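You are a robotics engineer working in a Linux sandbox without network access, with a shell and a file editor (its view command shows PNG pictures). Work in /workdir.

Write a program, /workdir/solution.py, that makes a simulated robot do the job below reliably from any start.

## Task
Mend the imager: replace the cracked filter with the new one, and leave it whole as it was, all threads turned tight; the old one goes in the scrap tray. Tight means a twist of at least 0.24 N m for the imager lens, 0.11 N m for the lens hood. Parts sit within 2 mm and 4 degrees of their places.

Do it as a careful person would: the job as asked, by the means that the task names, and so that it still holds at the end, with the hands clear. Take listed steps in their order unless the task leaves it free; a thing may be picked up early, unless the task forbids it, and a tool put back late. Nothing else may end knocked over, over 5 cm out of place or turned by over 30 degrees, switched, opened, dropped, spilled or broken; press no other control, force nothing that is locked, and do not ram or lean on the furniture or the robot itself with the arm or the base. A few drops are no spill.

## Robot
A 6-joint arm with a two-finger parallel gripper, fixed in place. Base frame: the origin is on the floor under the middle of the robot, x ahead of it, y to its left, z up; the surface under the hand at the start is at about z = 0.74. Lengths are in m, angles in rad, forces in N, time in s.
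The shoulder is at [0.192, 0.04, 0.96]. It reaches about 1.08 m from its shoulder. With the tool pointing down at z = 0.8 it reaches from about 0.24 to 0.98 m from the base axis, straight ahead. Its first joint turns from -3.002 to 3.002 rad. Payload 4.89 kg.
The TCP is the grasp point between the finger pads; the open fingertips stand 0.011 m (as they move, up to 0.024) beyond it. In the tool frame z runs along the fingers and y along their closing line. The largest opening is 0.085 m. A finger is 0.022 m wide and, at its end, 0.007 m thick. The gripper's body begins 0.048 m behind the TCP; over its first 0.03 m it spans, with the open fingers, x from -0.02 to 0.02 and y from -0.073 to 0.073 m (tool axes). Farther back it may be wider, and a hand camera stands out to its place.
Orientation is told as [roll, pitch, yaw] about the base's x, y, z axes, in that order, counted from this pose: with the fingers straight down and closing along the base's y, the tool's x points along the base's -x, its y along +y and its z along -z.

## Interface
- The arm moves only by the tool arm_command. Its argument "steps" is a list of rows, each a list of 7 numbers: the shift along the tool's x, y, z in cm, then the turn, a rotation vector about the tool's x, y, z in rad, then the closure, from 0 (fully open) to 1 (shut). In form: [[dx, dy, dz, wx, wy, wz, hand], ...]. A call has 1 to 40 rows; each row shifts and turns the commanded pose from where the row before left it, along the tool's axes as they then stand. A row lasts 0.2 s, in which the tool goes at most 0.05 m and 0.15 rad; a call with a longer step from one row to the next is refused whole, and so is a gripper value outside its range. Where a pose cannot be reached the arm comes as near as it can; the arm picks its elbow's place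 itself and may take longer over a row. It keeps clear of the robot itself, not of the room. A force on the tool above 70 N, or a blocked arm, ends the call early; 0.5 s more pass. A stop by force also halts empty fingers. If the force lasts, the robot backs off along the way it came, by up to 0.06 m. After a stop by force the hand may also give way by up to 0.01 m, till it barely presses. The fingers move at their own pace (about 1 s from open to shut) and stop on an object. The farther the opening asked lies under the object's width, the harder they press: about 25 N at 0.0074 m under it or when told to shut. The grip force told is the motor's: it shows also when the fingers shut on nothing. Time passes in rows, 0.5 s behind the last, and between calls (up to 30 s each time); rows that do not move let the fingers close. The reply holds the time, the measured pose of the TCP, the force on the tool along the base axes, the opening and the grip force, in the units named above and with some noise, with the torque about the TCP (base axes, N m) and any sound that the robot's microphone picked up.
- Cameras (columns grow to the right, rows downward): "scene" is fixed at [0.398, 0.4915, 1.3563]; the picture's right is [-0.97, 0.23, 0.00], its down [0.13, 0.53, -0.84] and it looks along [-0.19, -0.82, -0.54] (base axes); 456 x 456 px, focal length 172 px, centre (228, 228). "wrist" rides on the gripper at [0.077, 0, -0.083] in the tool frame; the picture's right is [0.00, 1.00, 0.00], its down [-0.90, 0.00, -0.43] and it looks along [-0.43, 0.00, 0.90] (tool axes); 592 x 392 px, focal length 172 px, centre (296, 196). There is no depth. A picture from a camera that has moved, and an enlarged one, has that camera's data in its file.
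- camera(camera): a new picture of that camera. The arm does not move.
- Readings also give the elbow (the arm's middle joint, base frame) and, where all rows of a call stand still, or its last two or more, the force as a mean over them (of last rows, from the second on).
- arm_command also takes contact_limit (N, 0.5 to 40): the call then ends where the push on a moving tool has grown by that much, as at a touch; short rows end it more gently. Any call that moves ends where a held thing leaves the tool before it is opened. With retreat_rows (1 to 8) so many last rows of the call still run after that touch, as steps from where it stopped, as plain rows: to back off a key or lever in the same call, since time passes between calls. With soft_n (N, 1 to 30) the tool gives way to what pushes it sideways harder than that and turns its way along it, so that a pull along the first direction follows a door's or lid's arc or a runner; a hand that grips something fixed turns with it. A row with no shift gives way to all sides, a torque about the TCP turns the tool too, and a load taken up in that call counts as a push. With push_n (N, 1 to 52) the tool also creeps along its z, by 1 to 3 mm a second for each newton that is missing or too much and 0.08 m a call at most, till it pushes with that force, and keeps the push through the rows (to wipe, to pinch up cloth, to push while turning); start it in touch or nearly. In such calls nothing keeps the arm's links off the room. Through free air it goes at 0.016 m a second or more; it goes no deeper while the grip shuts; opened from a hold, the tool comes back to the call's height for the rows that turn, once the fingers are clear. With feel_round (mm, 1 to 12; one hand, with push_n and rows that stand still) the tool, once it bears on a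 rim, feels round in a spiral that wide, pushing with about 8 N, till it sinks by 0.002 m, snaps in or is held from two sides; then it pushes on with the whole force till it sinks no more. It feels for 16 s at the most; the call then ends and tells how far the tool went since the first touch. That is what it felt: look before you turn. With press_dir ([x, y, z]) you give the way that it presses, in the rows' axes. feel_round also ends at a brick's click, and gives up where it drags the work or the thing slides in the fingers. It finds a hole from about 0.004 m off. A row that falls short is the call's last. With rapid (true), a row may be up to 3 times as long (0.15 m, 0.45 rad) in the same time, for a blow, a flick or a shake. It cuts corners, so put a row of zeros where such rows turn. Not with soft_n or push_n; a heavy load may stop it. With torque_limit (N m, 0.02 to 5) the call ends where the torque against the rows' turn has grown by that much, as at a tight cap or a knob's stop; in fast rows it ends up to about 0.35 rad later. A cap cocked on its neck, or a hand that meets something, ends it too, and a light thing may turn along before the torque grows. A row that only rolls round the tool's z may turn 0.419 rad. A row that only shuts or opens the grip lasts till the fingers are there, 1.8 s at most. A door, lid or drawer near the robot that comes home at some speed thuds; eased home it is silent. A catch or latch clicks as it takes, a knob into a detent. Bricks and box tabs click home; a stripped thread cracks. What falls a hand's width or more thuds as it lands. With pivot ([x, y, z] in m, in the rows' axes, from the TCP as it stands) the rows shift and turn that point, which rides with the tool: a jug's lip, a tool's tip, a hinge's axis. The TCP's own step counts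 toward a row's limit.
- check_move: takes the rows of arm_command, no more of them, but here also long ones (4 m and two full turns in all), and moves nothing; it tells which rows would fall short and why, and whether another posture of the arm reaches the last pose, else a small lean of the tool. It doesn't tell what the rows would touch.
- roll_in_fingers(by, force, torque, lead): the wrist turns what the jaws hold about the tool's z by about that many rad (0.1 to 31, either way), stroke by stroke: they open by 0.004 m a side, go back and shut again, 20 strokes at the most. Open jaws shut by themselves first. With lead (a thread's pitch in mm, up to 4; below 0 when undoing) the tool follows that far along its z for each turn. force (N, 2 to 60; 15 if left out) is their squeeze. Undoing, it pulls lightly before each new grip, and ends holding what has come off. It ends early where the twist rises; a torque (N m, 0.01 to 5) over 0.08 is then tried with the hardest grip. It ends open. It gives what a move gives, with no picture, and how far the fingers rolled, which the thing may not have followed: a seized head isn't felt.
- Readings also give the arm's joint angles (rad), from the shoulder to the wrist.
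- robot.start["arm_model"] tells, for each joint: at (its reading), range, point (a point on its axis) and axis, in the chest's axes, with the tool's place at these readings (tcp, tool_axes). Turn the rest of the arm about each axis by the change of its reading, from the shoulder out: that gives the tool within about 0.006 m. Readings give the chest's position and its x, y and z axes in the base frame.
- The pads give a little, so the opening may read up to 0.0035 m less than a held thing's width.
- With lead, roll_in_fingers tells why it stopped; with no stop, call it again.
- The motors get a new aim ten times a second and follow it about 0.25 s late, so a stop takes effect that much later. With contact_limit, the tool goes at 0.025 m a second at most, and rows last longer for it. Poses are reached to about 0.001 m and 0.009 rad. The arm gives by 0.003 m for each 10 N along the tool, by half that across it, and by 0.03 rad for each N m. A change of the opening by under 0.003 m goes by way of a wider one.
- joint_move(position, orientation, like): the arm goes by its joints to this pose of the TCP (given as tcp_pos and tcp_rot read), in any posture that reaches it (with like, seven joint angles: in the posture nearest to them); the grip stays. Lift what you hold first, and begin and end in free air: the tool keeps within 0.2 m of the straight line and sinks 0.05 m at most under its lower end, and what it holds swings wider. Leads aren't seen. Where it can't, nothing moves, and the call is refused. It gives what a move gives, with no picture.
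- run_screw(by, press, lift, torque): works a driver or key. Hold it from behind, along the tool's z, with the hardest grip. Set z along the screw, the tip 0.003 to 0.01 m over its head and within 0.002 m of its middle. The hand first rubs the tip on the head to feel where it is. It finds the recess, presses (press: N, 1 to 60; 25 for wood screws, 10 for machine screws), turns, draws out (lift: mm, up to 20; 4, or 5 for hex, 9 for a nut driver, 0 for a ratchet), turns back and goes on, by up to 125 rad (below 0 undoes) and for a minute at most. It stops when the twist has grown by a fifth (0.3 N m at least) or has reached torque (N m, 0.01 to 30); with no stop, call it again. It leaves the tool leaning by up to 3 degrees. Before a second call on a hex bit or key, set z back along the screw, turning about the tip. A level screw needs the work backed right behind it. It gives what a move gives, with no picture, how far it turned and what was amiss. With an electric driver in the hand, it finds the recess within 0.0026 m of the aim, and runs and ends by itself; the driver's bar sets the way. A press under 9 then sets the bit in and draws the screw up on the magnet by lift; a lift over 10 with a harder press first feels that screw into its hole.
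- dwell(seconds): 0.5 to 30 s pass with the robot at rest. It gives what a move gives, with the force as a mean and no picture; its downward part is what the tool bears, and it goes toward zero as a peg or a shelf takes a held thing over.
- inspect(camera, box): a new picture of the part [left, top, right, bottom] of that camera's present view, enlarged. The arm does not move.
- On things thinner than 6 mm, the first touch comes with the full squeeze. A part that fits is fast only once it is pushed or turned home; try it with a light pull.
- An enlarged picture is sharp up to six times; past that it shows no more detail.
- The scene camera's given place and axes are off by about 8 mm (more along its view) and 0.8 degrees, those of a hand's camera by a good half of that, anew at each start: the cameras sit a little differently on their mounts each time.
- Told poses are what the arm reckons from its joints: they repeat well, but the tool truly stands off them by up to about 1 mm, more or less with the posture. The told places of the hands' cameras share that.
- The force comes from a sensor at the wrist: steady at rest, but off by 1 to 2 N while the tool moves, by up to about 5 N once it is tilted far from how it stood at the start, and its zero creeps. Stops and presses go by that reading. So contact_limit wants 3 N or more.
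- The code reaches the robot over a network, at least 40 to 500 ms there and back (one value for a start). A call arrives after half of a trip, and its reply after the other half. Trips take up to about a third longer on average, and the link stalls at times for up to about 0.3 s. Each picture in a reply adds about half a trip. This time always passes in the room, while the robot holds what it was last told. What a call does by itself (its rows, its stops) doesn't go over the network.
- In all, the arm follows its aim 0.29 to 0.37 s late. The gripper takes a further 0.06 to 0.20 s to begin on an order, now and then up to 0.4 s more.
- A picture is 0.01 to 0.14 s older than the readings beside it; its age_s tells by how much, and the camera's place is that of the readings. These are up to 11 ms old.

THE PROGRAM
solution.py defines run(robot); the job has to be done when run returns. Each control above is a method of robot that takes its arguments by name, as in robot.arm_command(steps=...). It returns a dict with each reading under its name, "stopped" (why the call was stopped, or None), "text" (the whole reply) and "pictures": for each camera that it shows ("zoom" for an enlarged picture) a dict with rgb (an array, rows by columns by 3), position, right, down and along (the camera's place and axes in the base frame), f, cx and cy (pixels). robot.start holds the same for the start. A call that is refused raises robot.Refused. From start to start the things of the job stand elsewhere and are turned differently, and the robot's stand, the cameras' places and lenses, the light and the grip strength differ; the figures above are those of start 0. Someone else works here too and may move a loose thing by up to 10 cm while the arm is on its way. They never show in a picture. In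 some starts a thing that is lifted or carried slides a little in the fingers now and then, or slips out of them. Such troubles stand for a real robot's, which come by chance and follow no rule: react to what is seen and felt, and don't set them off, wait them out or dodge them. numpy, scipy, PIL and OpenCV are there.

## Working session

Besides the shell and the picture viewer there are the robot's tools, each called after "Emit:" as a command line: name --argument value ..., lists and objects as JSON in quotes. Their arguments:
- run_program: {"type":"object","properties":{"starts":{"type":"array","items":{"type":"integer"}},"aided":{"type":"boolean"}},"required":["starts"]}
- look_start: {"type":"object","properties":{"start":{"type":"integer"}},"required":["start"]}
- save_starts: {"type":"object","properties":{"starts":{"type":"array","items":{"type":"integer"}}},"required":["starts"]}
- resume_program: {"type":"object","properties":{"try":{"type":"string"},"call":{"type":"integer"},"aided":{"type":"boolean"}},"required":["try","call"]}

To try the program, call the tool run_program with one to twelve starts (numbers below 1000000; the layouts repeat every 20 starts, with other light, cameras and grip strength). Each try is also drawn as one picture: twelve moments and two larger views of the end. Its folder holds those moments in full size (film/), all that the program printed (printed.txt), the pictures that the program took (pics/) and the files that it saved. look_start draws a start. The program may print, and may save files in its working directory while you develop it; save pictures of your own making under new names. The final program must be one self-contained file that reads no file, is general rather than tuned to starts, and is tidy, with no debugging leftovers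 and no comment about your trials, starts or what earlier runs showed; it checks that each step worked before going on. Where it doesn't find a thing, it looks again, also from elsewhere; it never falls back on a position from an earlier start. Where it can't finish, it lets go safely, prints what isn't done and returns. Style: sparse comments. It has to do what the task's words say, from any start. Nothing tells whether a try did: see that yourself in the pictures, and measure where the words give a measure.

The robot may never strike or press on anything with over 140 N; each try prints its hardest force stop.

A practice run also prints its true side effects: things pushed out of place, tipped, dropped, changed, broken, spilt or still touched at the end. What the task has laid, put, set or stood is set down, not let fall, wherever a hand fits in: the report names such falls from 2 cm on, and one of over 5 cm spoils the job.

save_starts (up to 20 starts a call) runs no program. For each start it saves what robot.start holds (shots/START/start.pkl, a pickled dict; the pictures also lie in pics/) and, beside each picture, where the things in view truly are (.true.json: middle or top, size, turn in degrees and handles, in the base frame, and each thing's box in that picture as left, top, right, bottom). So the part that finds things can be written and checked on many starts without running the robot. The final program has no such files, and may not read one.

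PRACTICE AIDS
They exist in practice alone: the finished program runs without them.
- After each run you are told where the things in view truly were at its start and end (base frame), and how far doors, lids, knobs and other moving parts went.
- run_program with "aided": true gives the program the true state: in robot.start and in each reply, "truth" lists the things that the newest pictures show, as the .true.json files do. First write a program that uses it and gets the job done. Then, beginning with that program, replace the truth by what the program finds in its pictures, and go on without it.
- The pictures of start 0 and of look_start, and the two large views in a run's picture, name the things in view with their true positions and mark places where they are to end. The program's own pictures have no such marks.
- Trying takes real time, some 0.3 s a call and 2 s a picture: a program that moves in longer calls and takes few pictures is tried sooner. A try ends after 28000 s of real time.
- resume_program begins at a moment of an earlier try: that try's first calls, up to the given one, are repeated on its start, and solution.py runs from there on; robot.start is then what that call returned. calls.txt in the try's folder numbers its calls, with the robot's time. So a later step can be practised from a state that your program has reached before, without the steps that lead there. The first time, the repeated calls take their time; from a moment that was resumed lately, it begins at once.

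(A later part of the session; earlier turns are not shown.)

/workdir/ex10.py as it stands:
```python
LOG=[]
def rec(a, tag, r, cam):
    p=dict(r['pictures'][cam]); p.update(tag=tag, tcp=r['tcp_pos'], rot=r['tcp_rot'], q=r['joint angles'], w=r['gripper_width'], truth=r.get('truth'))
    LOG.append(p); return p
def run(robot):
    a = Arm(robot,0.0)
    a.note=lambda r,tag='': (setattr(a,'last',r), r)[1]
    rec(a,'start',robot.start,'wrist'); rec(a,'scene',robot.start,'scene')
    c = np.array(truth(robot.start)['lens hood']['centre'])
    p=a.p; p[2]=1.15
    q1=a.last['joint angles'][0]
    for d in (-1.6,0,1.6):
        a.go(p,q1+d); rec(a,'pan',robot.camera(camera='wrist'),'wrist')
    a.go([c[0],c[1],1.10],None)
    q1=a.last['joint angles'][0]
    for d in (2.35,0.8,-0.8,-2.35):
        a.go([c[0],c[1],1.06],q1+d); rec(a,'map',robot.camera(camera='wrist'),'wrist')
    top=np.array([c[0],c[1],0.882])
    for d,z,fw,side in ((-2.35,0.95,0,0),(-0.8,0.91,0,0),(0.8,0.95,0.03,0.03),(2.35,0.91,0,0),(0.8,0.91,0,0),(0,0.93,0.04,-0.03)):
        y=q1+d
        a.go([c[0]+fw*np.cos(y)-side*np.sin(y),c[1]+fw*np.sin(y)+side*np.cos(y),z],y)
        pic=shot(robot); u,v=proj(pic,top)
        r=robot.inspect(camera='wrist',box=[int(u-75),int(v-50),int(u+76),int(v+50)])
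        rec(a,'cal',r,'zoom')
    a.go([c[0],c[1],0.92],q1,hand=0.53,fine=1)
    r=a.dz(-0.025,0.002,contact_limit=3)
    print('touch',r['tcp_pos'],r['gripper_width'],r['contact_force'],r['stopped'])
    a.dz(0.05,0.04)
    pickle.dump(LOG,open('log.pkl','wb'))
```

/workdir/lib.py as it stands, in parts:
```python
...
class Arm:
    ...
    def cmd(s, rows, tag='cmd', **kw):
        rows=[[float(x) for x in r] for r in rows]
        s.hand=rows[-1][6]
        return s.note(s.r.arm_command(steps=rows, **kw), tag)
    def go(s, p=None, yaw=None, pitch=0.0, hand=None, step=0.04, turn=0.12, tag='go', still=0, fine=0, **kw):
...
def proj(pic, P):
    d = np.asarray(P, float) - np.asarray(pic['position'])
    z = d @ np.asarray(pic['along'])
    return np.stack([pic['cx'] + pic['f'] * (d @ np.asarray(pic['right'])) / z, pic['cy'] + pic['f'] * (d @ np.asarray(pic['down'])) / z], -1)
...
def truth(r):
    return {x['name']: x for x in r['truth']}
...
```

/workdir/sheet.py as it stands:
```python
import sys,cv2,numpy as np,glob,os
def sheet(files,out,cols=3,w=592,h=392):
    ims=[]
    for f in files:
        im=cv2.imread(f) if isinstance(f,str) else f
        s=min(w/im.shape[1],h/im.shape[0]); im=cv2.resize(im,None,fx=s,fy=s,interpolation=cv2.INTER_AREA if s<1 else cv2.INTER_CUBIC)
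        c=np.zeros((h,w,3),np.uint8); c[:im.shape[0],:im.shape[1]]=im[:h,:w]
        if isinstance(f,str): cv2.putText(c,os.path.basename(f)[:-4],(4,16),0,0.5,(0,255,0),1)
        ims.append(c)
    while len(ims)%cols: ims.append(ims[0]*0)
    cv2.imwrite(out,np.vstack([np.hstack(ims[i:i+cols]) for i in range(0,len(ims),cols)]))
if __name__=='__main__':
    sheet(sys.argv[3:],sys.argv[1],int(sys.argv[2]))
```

Emit:
run_program --starts '[0,1,4,11,12,13]' --aided true

```text
start 0: the program crashed; ended at 6 s after 2 calls; force stops 0; side effects: none; picture: runs/012_start0/film.png
truly, at the start (base frame, m): new filter middle [0.237, -0.527, 0.747], turned 93.0 degrees; lamp ring middle [0.485, -0.544, 0.803], turned 180.0 degrees; imager lens middle [0.485, -0.544, 0.832], turned 180.0 degrees; lens hood middle [0.485, -0.544, 0.864], turned 180.0 degrees; scrap tray inside top [0.66, -0.534, 0.744], turned 0.0 degrees; brown mailer left inner wall middle [0.093, -0.488, 0.741], turned to 0.0 degrees (shut 90.0, open 0.0); loan battery middle [0.183, -0.614, 0.753], turned -92.0 degrees; brown mailer left wall top middle [0.065, -0.488, 0.741], turned to -0.0 degrees (shut 90.0, open 0.0); brown mailer left outer wall middle [0.037, -0.488, 0.741], turned to -0.0 degrees (shut 90.0, open 0.0)
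truly, at the end (base frame, m): new filter middle [0.237, -0.527, 0.747], turned 93.0 degrees; lamp ring middle [0.485, -0.544, 0.803], turned 180.0 degrees; imager lens middle [0.485, -0.544, 0.832], turned 180.0 degrees; lens hood middle [0.485, -0.544, 0.864], turned 180.0 degrees; cracked filter middle [0.485, -0.544, 0.861], turned 180.0 degrees; scrap tray inside top [0.66, -0.534, 0.744], turned 0.0 degrees
truly, parts that move: brown mailer left inner wall turns from 90 (shut) to 0 (open) degrees: 0 at the start, 0 to 0 on the way, 0 at the end; brown mailer left wall top turns from 90 (shut) to 0 (open) degrees: -0 at the start, -0 to -0 on the way, -0 at the end; brown mailer left outer wall turns from 90 (shut) to 0 (open) degrees: -0 at the start, -0 to -0 on the way, -0 at the end
Traceback (most recent call last):
  File "solution.py", line 85, in run
    a.go(p,q1+d); rec(a,'pan',robot.camera(camera='wrist'),'wrist')
                  ~~~^^^^^^^^^^^^^^^^^^^^^^^^^^^^^^^^^^^^^^^^^^^^^^
  File "solution.py", line 75, in rec
    p=dict(r['pictures'][cam]); p.update(tag=tag, tcp=r['tcp_pos'], rot=r['tcp_rot'], q=r['joint angles'], w=r['gripper_width'], truth=r.get('truth'))
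                                                      ~^^^^^^^^^^^
KeyError: 'tcp_pos'

start 1: the program crashed; ended at 4 s after 2 calls; force stops 0; side effects: none; picture: runs/012_start1/film.png
truly, at the start (base frame, m): new filter middle [0.351, 0.449, 0.747], turned -72.0 degrees; lamp ring middle [0.444, 0.635, 0.803], turned -90.0 degrees; imager lens middle [0.444, 0.635, 0.832], turned -90.0 degrees; lens hood middle [0.444, 0.635, 0.864], turned -90.0 degrees; brown mailer left lid wing middle [0.542, 0.172, 0.741], turned to 0.0 degrees (shut 90.0, open 0.0); brown mailer left back ear middle [0.463, 0.18, 0.741], turned to 0.0 degrees (shut 90.0, open 0.0); loan battery middle [0.514, 0.333, 0.753], turned -2.0 degrees; brown mailer left wall top middle [0.388, 0.215, 0.741], turned to -0.0 degrees (shut 90.0, open 0.0); brown mailer left outer wall middle [0.388, 0.187, 0.741], turned to -0.0 degrees (shut 90.0, open 0.0); brown mailer lid middle [0.541, 0.065, 0.741], turned to -0.0 degrees (shut 90.0, open 0.0); brown mailer left inner wall middle [0.388, 0.243, 0.741], turned to 0.0 degrees (shut 90.0, open 0.0); brown mailer back wall middle [0.465, 0.065, 0.741], turned to -0.0 degrees (shut 90.0, open 0.0); brown mailer tuck flap middle [0.614, 0.065, 0.741], turned to -0.0 degrees (shut 90.0, open 0.0); brown mailer middle [0.388, 0.065, 0.741], turned -90.0 degrees; brown mailer left front ear middle [0.313, 0.18, 0.741], turned to -0.0 degrees (shut 90.0, open 0.0); leaflet middle [0.803, 0.065, 0.873], turned -90.0 degrees
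truly, at the end (base frame, m): new filter middle [0.351, 0.449, 0.747], turned -72.0 degrees; lamp ring middle [0.444, 0.635, 0.803], turned -90.0 degrees; imager lens middle [0.444, 0.635, 0.832], turned -90.0 degrees; lens hood middle [0.444, 0.635, 0.864], turned -90.0 degrees; brown mailer left lid wing middle [0.542, 0.172, 0.741], turned to 0.0 degrees (shut 90.0, open 0.0); brown mailer left back ear middle [0.463, 0.18, 0.741], turned to 0.0 degrees (shut 90.0, open 0.0); loan battery middle [0.514, 0.333, 0.753], turned -2.0 degrees; brown mailer left wall top middle [0.388, 0.215, 0.741], turned to -0.0 degrees (shut 90.0, open 0.0); brown mailer left outer wall middle [0.388, 0.187, 0.741], turned to -0.0 degrees (shut 90.0, open 0.0); brown mailer lid middle [0.541, 0.065, 0.741], turned to -0.0 degrees (shut 90.0, open 0.0); brown mailer left inner wall middle [0.388, 0.243, 0.741], turned to 0.0 degrees (shut 90.0, open 0.0); brown mailer back wall middle [0.465, 0.065, 0.741], turned to -0.0 degrees (shut 90.0, open 0.0); brown mailer tuck flap middle [0.614, 0.065, 0.741], turned to -0.0 degrees (shut 90.0, open 0.0); leaflet middle [0.803, 0.065, 0.873], turned -90.0 degrees
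truly, parts that move: brown mailer left lid wing turns from 90 (shut) to 0 (open) degrees: 0 at the start, 0 to 0 on the way, 0 at the end; brown mailer left back ear turns from 90 (shut) to 0 (open) degrees: 0 at the start, 0 to 0 on the way, 0 at the end; brown mailer left wall top turns from 90 (shut) to 0 (open) degrees: -0 at the start, -0 to -0 on the way, -0 at the end; brown mailer left outer wall turns from 90 (shut) to 0 (open) degrees: -0 at the start, -0 to -0 on the way, -0 at the end; brown mailer lid turns from 90 (shut) to 0 (open) degrees: -0 at the start, -0 to -0 on the way, -0 at the end; brown mailer left inner wall turns from 90 (shut) to 0 (open) degrees: 0 at the start, 0 to 0 on the way, 0 at the end; brown mailer back wall turns from 90 (shut) to 0 (open) degrees: -0 at the start, -0 to -0 on the way, -0 at the end; brown mailer tuck flap turns from 90 (shut) to 0 (open) degrees: -0 at the start, -0 to -0 on the way, -0 at the end
Traceback (most recent call last):
  File "solution.py", line 85, in run
    a.go(p,q1+d); rec(a,'pan',robot.camera(camera='wrist'),'wrist')
                  ~~~^^^^^^^^^^^^^^^^^^^^^^^^^^^^^^^^^^^^^^^^^^^^^^
  File "solution.py", line 75, in rec
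    p=dict(r['pictures'][cam]); p.update(tag=tag, tcp=r['tcp_pos'], rot=r['tcp_rot'], q=r['joint angles'], w=r['gripper_width'], truth=r.get('truth'))
                                                      ~^^^^^^^^^^^
KeyError: 'tcp_pos'

start 4: the program crashed; ended at 3 s after 2 calls; force stops 0; side effects: none; picture: runs/012_start4/film.png
truly, at the start (base frame, m): new filter middle [0.527, 0.711, 0.747], turned 173.0 degrees; lamp ring middle [0.444, 0.635, 0.803], turned -90.0 degrees; imager lens middle [0.444, 0.635, 0.832], turned -90.0 degrees; lens hood middle [0.444, 0.635, 0.864], turned -90.0 degrees; cracked filter middle [0.444, 0.635, 0.861], turned -90.0 degrees; scrap tray inside top [0.434, 0.81, 0.744], turned 90.0 degrees; brown mailer left inner wall middle [0.388, 0.243, 0.741], turned to 0.0 degrees (shut 90.0, open 0.0); brown mailer left wall top middle [0.388, 0.215, 0.741], turned to -0.0 degrees (shut 90.0, open 0.0); loan battery middle [0.514, 0.333, 0.753], turned -2.0 degrees; brown mailer left front ear middle [0.313, 0.18, 0.741], turned to -0.0 degrees (shut 90.0, open 0.0); brown mailer left outer wall middle [0.388, 0.187, 0.741], turned to -0.0 degrees (shut 90.0, open 0.0); brown mailer left back ear middle [0.463, 0.18, 0.741], turned to 0.0 degrees (shut 90.0, open 0.0)
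truly, at the end (base frame, m): new filter middle [0.527, 0.711, 0.747], turned 173.0 degrees; lamp ring middle [0.444, 0.635, 0.803], turned -90.0 degrees; imager lens middle [0.444, 0.635, 0.832], turned -90.0 degrees; lens hood middle [0.444, 0.635, 0.864], turned -90.0 degrees; cracked filter middle [0.444, 0.635, 0.861], turned -90.0 degrees; scrap tray inside top [0.434, 0.81, 0.744], turned 90.0 degrees; brown mailer left inner wall middle [0.388, 0.243, 0.741], turned to 0.0 degrees (shut 90.0, open 0.0); brown mailer left wall top middle [0.388, 0.215, 0.741], turned to -0.0 degrees (shut 90.0, open 0.0); loan battery middle [0.514, 0.333, 0.753], turned -2.0 degrees; brown mailer left front ear middle [0.313, 0.18, 0.741], turned to -0.0 degrees (shut 90.0, open 0.0); brown mailer left outer wall middle [0.388, 0.187, 0.741], turned to -0.0 degrees (shut 90.0, open 0.0)
truly, parts that move: brown mailer left inner wall turns from 90 (shut) to 0 (open) degrees: 0 at the start, 0 to 0 on the way, 0 at the end; brown mailer left wall top turns from 90 (shut) to 0 (open) degrees: -0 at the start, -0 to -0 on the way, -0 at the end; brown mailer left front ear turns from 90 (shut) to 0 (open) degrees: -0 at the start, -0 to -0 on the way, -0 at the end; brown mailer left outer wall turns from 90 (shut) to 0 (open) degrees: -0 at the start, -0 to -0 on the way, -0 at the end; brown mailer left back ear turns from 90 (shut) to 0 (open) degrees: 0 at the start, 0 to 0 on the way, 0 at the end
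Traceback (most recent call last):
  File "solution.py", line 85, in run
    a.go(p,q1+d); rec(a,'pan',robot.camera(camera='wrist'),'wrist')
                  ~~~^^^^^^^^^^^^^^^^^^^^^^^^^^^^^^^^^^^^^^^^^^^^^^
  File "solution.py", line 75, in rec
    p=dict(r['pictures'][cam]); p.update(tag=tag, tcp=r['tcp_pos'], rot=r['tcp_rot'], q=r['joint angles'], w=r['gripper_width'], truth=r.get('truth'))
                                                      ~^^^^^^^^^^^
KeyError: 'tcp_pos'

start 11: the program crashed; ended at 4 s after 2 calls; force stops 0; side effects: none; picture: runs/012_start11/film.png
truly, at the start (base frame, m): new filter middle [0.507, 0.564, 0.747], turned 108.0 degrees; lens hood middle [0.394, 0.735, 0.864], turned -90.0 degrees; scrap tray inside top [0.271, 0.614, 0.744], turned 39.0 degrees; leaflet middle [0.753, 0.165, 0.873], turned -90.0 degrees; brown mailer tuck flap middle [0.564, 0.165, 0.741], turned to -0.0 degrees (shut 90.0, open 0.0); brown mailer lid middle [0.491, 0.165, 0.741], turned to -0.0 degrees (shut 90.0, open 0.0); brown mailer right lid wing middle [0.492, 0.059, 0.741], turned to 0.0 degrees (shut 90.0, open 0.0); brown mailer left lid wing middle [0.492, 0.272, 0.741], turned to 0.0 degrees (shut 90.0, open 0.0); brown mailer back wall middle [0.415, 0.165, 0.741], turned to -0.0 degrees (shut 90.0, open 0.0); brown mailer right back ear middle [0.413, 0.05, 0.741], turned to 0.0 degrees (shut 90.0, open 0.0); brown mailer left back ear middle [0.413, 0.281, 0.741], turned to 0.0 degrees (shut 90.0, open 0.0); brown mailer middle [0.338, 0.165, 0.741], turned -90.0 degrees; brown mailer right outer wall middle [0.338, 0.043, 0.741], turned to -0.0 degrees (shut 90.0, open 0.0); brown mailer left outer wall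 middle [0.338, 0.287, 0.741], turned to -0.0 degrees (shut 90.0, open 0.0); brown mailer right wall top middle [0.338, 0.015, 0.741], turned to -0.0 degrees (shut 90.0, open 0.0); brown mailer left wall top middle [0.338, 0.315, 0.741], turned to -0.0 degrees (shut 90.0, open 0.0)
truly, at the end (base frame, m): lens hood middle [0.394, 0.735, 0.864], turned -90.0 degrees; scrap tray inside top [0.271, 0.614, 0.744], turned 39.0 degrees; leaflet middle [0.753, 0.165, 0.873], turned -90.0 degrees; brown mailer tuck flap middle [0.564, 0.165, 0.741], turned to -0.0 degrees (shut 90.0, open 0.0); brown mailer lid middle [0.491, 0.165, 0.741], turned to -0.0 degrees (shut 90.0, open 0.0); brown mailer right lid wing middle [0.492, 0.059, 0.741], turned to 0.0 degrees (shut 90.0, open 0.0); brown mailer left lid wing middle [0.492, 0.272, 0.741], turned to 0.0 degrees (shut 90.0, open 0.0); brown mailer back wall middle [0.415, 0.165, 0.741], turned to -0.0 degrees (shut 90.0, open 0.0); brown mailer right back ear middle [0.413, 0.05, 0.741], turned to 0.0 degrees (shut 90.0, open 0.0); brown mailer left back ear middle [0.413, 0.281, 0.741], turned to 0.0 degrees (shut 90.0, open 0.0)
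truly, parts that move: brown mailer tuck flap turns from 90 (shut) to 0 (open) degrees: -0 at the start, -0 to -0 on the way, -0 at the end; brown mailer lid turns from 90 (shut) to 0 (open) degrees: -0 at the start, -0 to -0 on the way, -0 at the end; brown mailer right lid wing turns from 90 (shut) to 0 (open) degrees: 0 at the start, 0 to 0 on the way, 0 at the end; brown mailer left lid wing turns from 90 (shut) to 0 (open) degrees: 0 at the start, 0 to 0 on the way, 0 at the end; brown mailer back wall turns from 90 (shut) to 0 (open) degrees: -0 at the start, -0 to -0 on the way, -0 at the end; brown mailer right back ear turns from 90 (shut) to 0 (open) degrees: 0 at the start, 0 to 0 on the way, 0 at the end; brown mailer left back ear turns from 90 (shut) to 0 (open) degrees: 0 at the start, 0 to 0 on the way, 0 at the end; brown mailer right outer wall turns from 90 (shut) to 0 (open) degrees: -0 at the start, -0 to -0 on the way, -0 at the end
Traceback (most recent call last):
  File "solution.py", line 85, in run
    a.go(p,q1+d); rec(a,'pan',robot.camera(camera='wrist'),'wrist')
                  ~~~^^^^^^^^^^^^^^^^^^^^^^^^^^^^^^^^^^^^^^^^^^^^^^
  File "solution.py", line 75, in rec
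    p=dict(r['pictures'][cam]); p.update(tag=tag, tcp=r['tcp_pos'], rot=r['tcp_rot'], q=r['joint angles'], w=r['gripper_width'], truth=r.get('truth'))
                                                      ~^^^^^^^^^^^
KeyError: 'tcp_pos'

start 12: the program crashed; ended at 2 s after 2 calls; force stops 0; side effects: none; picture: runs/012_start12/film.png
truly, at the start (base frame, m): new filter middle [0.503, 0.517, 0.747], turned 150.0 degrees; lamp ring middle [0.494, 0.635, 0.803], turned -90.0 degrees; imager lens middle [0.494, 0.635, 0.832], turned -90.0 degrees; lens hood middle [0.494, 0.635, 0.864], turned -90.0 degrees; cracked filter middle [0.494, 0.635, 0.861], turned -90.0 degrees; scrap tray inside top [0.398, 0.621, 0.744], turned 94.0 degrees; scrap tray middle [0.398, 0.621, 0.753], turned -86.0 degrees; loan battery middle [0.564, 0.333, 0.753], turned -2.0 degrees; brown mailer left inner wall middle [0.438, 0.243, 0.741], turned to 0.0 degrees (shut 90.0, open 0.0)
truly, at the end (base frame, m): new filter middle [0.503, 0.517, 0.747], turned 150.0 degrees; lamp ring middle [0.494, 0.635, 0.803], turned -90.0 degrees; imager lens middle [0.494, 0.635, 0.832], turned -90.0 degrees; lens hood middle [0.494, 0.635, 0.864], turned -90.0 degrees; cracked filter middle [0.494, 0.635, 0.861], turned -90.0 degrees; scrap tray inside top [0.398, 0.621, 0.744], turned 94.0 degrees; scrap tray middle [0.398, 0.621, 0.753], turned -86.0 degrees
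truly, parts that move: brown mailer left inner wall turns from 90 (shut) to 0 (open) degrees: 0 at the start, 0 to 0 on the way, 0 at the end
Traceback (most recent call last):
  File "solution.py", line 85, in run
    a.go(p,q1+d); rec(a,'pan',robot.camera(camera='wrist'),'wrist')
                  ~~~^^^^^^^^^^^^^^^^^^^^^^^^^^^^^^^^^^^^^^^^^^^^^^
  File "solution.py", line 75, in rec
    p=dict(r['pictures'][cam]); p.update(tag=tag, tcp=r['tcp_pos'], rot=r['tcp_rot'], q=r['joint angles'], w=r['gripper_width'], truth=r.get('truth'))
                                                      ~^^^^^^^^^^^
KeyError: 'tcp_pos'

start 13: the program crashed; ended at 2 s after 2 calls; force stops 0; side effects: none; picture: runs/012_start13/film.png
truly, at the start (base frame, m): new filter middle [0.548, 0.566, 0.747], turned -40.0 degrees; lamp ring middle [0.444, 0.585, 0.803], turned -90.0 degrees; imager lens middle [0.444, 0.585, 0.832], turned -90.0 degrees; lens hood middle [0.444, 0.585, 0.864], turned -90.0 degrees; cracked filter middle [0.444, 0.585, 0.861], turned -90.0 degrees; scrap tray inside top [0.434, 0.76, 0.744], turned 90.0 degrees
truly, at the end (base frame, m): new filter middle [0.548, 0.566, 0.747], turned -40.0 degrees; lamp ring middle [0.444, 0.585, 0.803], turned -90.0 degrees; imager lens middle [0.444, 0.585, 0.832], turned -90.0 degrees; lens hood middle [0.444, 0.585, 0.864], turned -90.0 degrees; cracked filter middle [0.444, 0.585, 0.861], turned -90.0 degrees; scrap tray inside top [0.434, 0.76, 0.744], turned 90.0 degrees
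Traceback (most recent call last):
  File "solution.py", line 85, in run
    a.go(p,q1+d); rec(a,'pan',robot.camera(camera='wrist'),'wrist')
                  ~~~^^^^^^^^^^^^^^^^^^^^^^^^^^^^^^^^^^^^^^^^^^^^^^
  File "solution.py", line 75, in rec
    p=dict(r['pictures'][cam]); p.update(tag=tag, tcp=r['tcp_pos'], rot=r['tcp_rot'], q=r['joint angles'], w=r['gripper_width'], truth=r.get('truth'))
                                                      ~^^^^^^^^^^^
KeyError: 'tcp_pos'
```

```bash
cd /workdir; sed -i "s/p.update(tag=tag, tcp=r\['tcp_pos'\], rot=r\['tcp_rot'\], q=r\['joint angles'\], w=r\['gripper_width'\], truth=r.get('truth'))/l=a.last; p.update(tag=tag, tcp=l['tcp_pos'], rot=l['tcp_rot'], q=l['joint angles'], w=l['gripper_width'], truth=r.get('truth'))/" ex10.py; sed -i "s/,z\],y)/,z],y,still=2)/" ex10.py; cat lib.py ex10.py > solution.py; grep -n "l=a.last\|still=2" ex10.py | cut -c1-80
```

```text
3:    p=dict(r['pictures'][cam]); l=a.last; p.update(tag=tag, tcp=l['tcp_pos'], 
21:        a.go([c[0]+fw*np.cos(y)-side*np.sin(y),c[1]+fw*np.sin(y)+side*np.cos(
```

Emit:
run_program --starts '[11]' --aided true

```text
start 11: the program ran to its end; ended at 61 s after 37 calls; force stops 0; side effects: none; picture: runs/013_start11/film.png
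truly, at the start (base frame, m): new filter middle [0.507, 0.564, 0.747], turned 108.0 degrees; lens hood middle [0.394, 0.735, 0.864], turned -90.0 degrees; scrap tray inside top [0.271, 0.614, 0.744], turned 39.0 degrees; leaflet middle [0.753, 0.165, 0.873], turned -90.0 degrees; brown mailer tuck flap middle [0.564, 0.165, 0.741], turned to -0.0 degrees (shut 90.0, open 0.0); brown mailer lid middle [0.491, 0.165, 0.741], turned to -0.0 degrees (shut 90.0, open 0.0); brown mailer right lid wing middle [0.492, 0.059, 0.741], turned to 0.0 degrees (shut 90.0, open 0.0); brown mailer left lid wing middle [0.492, 0.272, 0.741], turned to 0.0 degrees (shut 90.0, open 0.0); brown mailer back wall middle [0.415, 0.165, 0.741], turned to -0.0 degrees (shut 90.0, open 0.0); brown mailer right back ear middle [0.413, 0.05, 0.741], turned to 0.0 degrees (shut 90.0, open 0.0); brown mailer left back ear middle [0.413, 0.281, 0.741], turned to 0.0 degrees (shut 90.0, open 0.0); brown mailer middle [0.338, 0.165, 0.741], turned -90.0 degrees; brown mailer right outer wall middle [0.338, 0.043, 0.741], turned to -0.0 degrees (shut 90.0, open 0.0); brown mailer left outer wall middle [0.338, 0.287, 0.741], turned to -0.0 degrees (shut 90.0, open 0.0); brown mailer right wall top middle [0.338, 0.015, 0.741], turned to -0.0 degrees (shut 90.0, open 0.0); brown mailer left wall top middle [0.338, 0.315, 0.741], turned to -0.0 degrees (shut 90.0, open 0.0)
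truly, at the end (base frame, m): new filter middle [0.507, 0.564, 0.747], turned 108.0 degrees; lamp ring middle [0.394, 0.735, 0.803], turned -90.0 degrees; imager lens middle [0.394, 0.735, 0.832], turned -90.0 degrees; lens hood middle [0.394, 0.735, 0.864], turned -90.0 degrees; cracked filter middle [0.394, 0.735, 0.861], turned -90.0 degrees; scrap tray inside top [0.271, 0.614, 0.744], turned 39.0 degrees; leaflet middle [0.569, 0.823, 0.873], turned -94.0 degrees; scrap tray middle [0.271, 0.614, 0.753], turned -141.0 degrees; loan battery middle [0.464, 0.433, 0.753], turned -2.0 degrees; brown mailer left inner wall middle [0.338, 0.343, 0.741], turned to 0.0 degrees (shut 90.0, open 0.0)
truly, parts that move: brown mailer tuck flap turns from 90 (shut) to 0 (open) degrees: -0 at the start, -0 to -0 on the way, -0 at the end; brown mailer lid turns from 90 (shut) to 0 (open) degrees: -0 at the start, -0 to -0 on the way, -0 at the end; brown mailer right lid wing turns from 90 (shut) to 0 (open) degrees: 0 at the start, 0 to 0 on the way, 0 at the end; brown mailer left lid wing turns from 90 (shut) to 0 (open) degrees: 0 at the start, 0 to 0 on the way, 0 at the end; brown mailer back wall turns from 90 (shut) to 0 (open) degrees: -0 at the start, -0 to -0 on the way, -0 at the end; brown mailer right back ear turns from 90 (shut) to 0 (open) degrees: 0 at the start, 0 to 0 on the way, 0 at the end; brown mailer left back ear turns from 90 (shut) to 0 (open) degrees: 0 at the start, 0 to 0 on the way, 0 at the end; brown mailer right outer wall turns from 90 (shut) to 0 (open) degrees: -0 at the start, -0 to -0 on the way, -0 at the end
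touch [0.3941, 0.7352, 0.9048] 0.04 [-0.9, 0.4, 1.3] stopped in row 10: the force on the tool changed by as much as was asked; the commanded pose now lies on the row's line, as far along as the tool got
```

```bash
cd /workdir; ls runs/; D=$(ls -d runs/*start11 | tail -1); ls $D; python3 sheet.py v/a.png 3 $(ls $D/pics/*wrist.png | sed -n 2,8p) $(ls $D/pics/*zoom.png | head -5)
```

```text
002_start2
003_start2
004_start2
005_start2
006_start2
007_start2
008_start2
009_start2
010_start2
011_start7
012_start0
012_start1
012_start11
012_start12
012_start13
012_start4
013_start11
calls.txt
film
film.png
log.pkl
pics
printed.txt
solution.py
```

View /workdir/v/a.png

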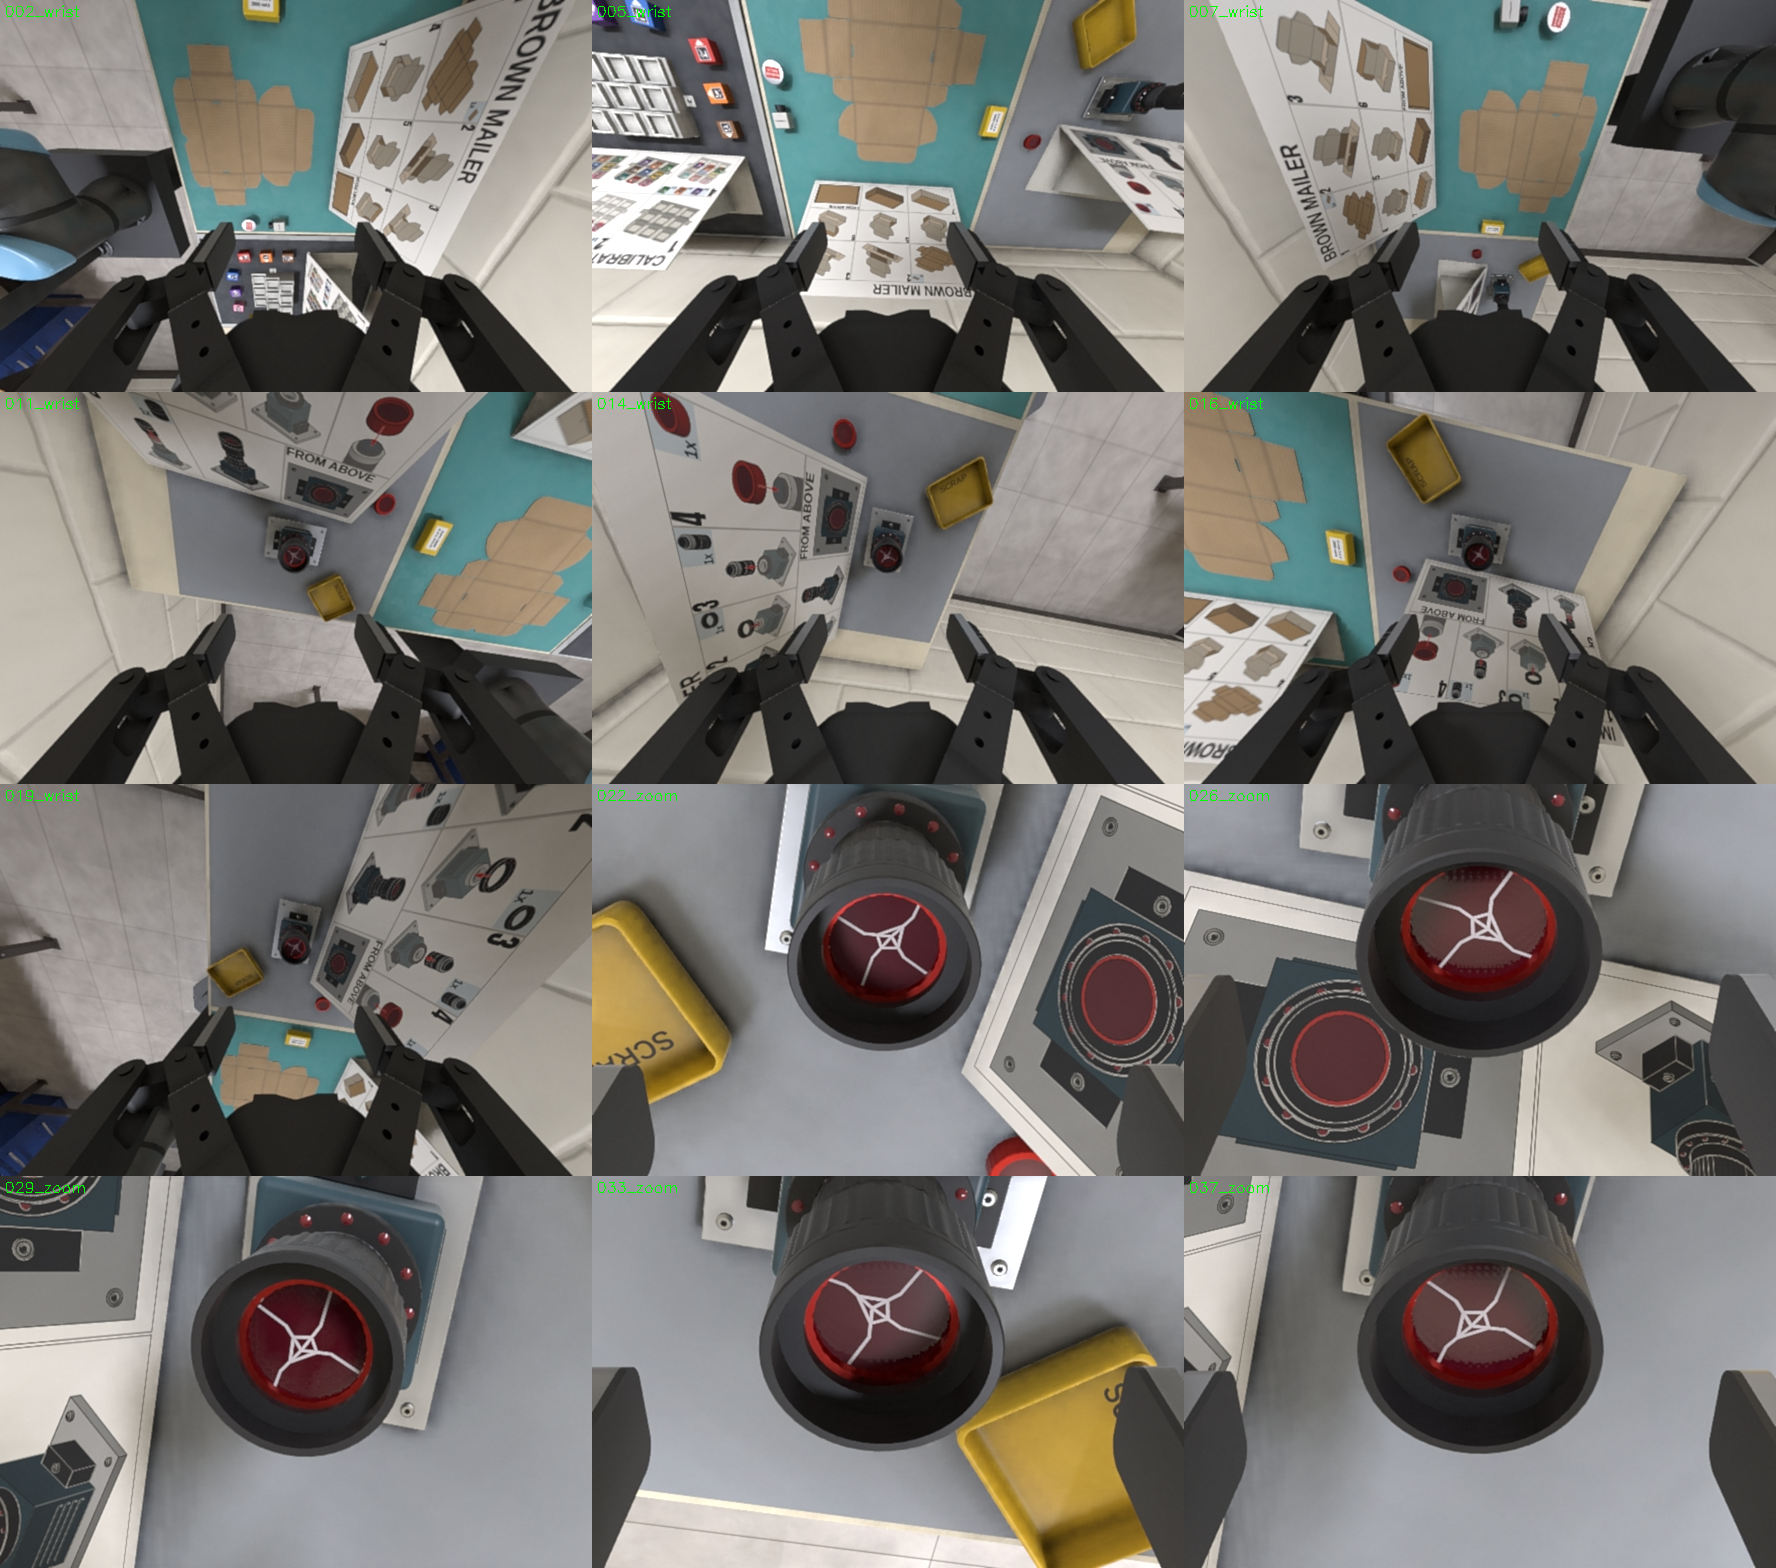

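```bash
cd /workdir; python3 - <<'EOF'
s=open('ex10.py').read()
s=s.replace("""        a.go([c[0],c[1],1.06],q1+d); rec(a,'map',robot.camera(camera='wrist'),'wrist')
""","""        y=q1+d; side=np.array([-np.sin(y),np.cos(y),0])
        a.go(np.array([c[0],c[1],1.08])-0.018*side,y,still=1); rec(a,'map',robot.camera(camera='wrist'),'wrist')
        a.cmd([[0,3.6,0,0,0,0,0],[0]*7,[0]*7]); rec(a,'map2',robot.camera(camera='wrist'),'wrist')
""")
s=s.replace("""    pickle.dump""","""    n=truth(a.last).get('new filter')
    for p in LOG:
        for t in p['truth']:
            if t['name']=='new filter': n=t
    n=np.array(n['centre'])
    a.go([n[0],n[1],0.96],q1,hand=0.25,still=1)
    pic=rec(a,'new',robot.camera(camera='wrist'),'wrist'); u,v=proj(pic,n)
    rec(a,'newz',robot.inspect(camera='wrist',box=[int(u-50),int(v-33),int(u+50),int(v+33)]),'zoom')
    pickle.dump""")
s=s.replace("print('touch',r['tcp_pos'],r['gripper_width'],r['contact_force'],r['stopped'])","print('touch',r['tcp_pos'],r['gripper_width'],r['contact_force'],bool(r['stopped']))")
open('ex10.py','w').write(s)
EOF
cat lib.py ex10.py > solution.py
```

```text
(no output)
```

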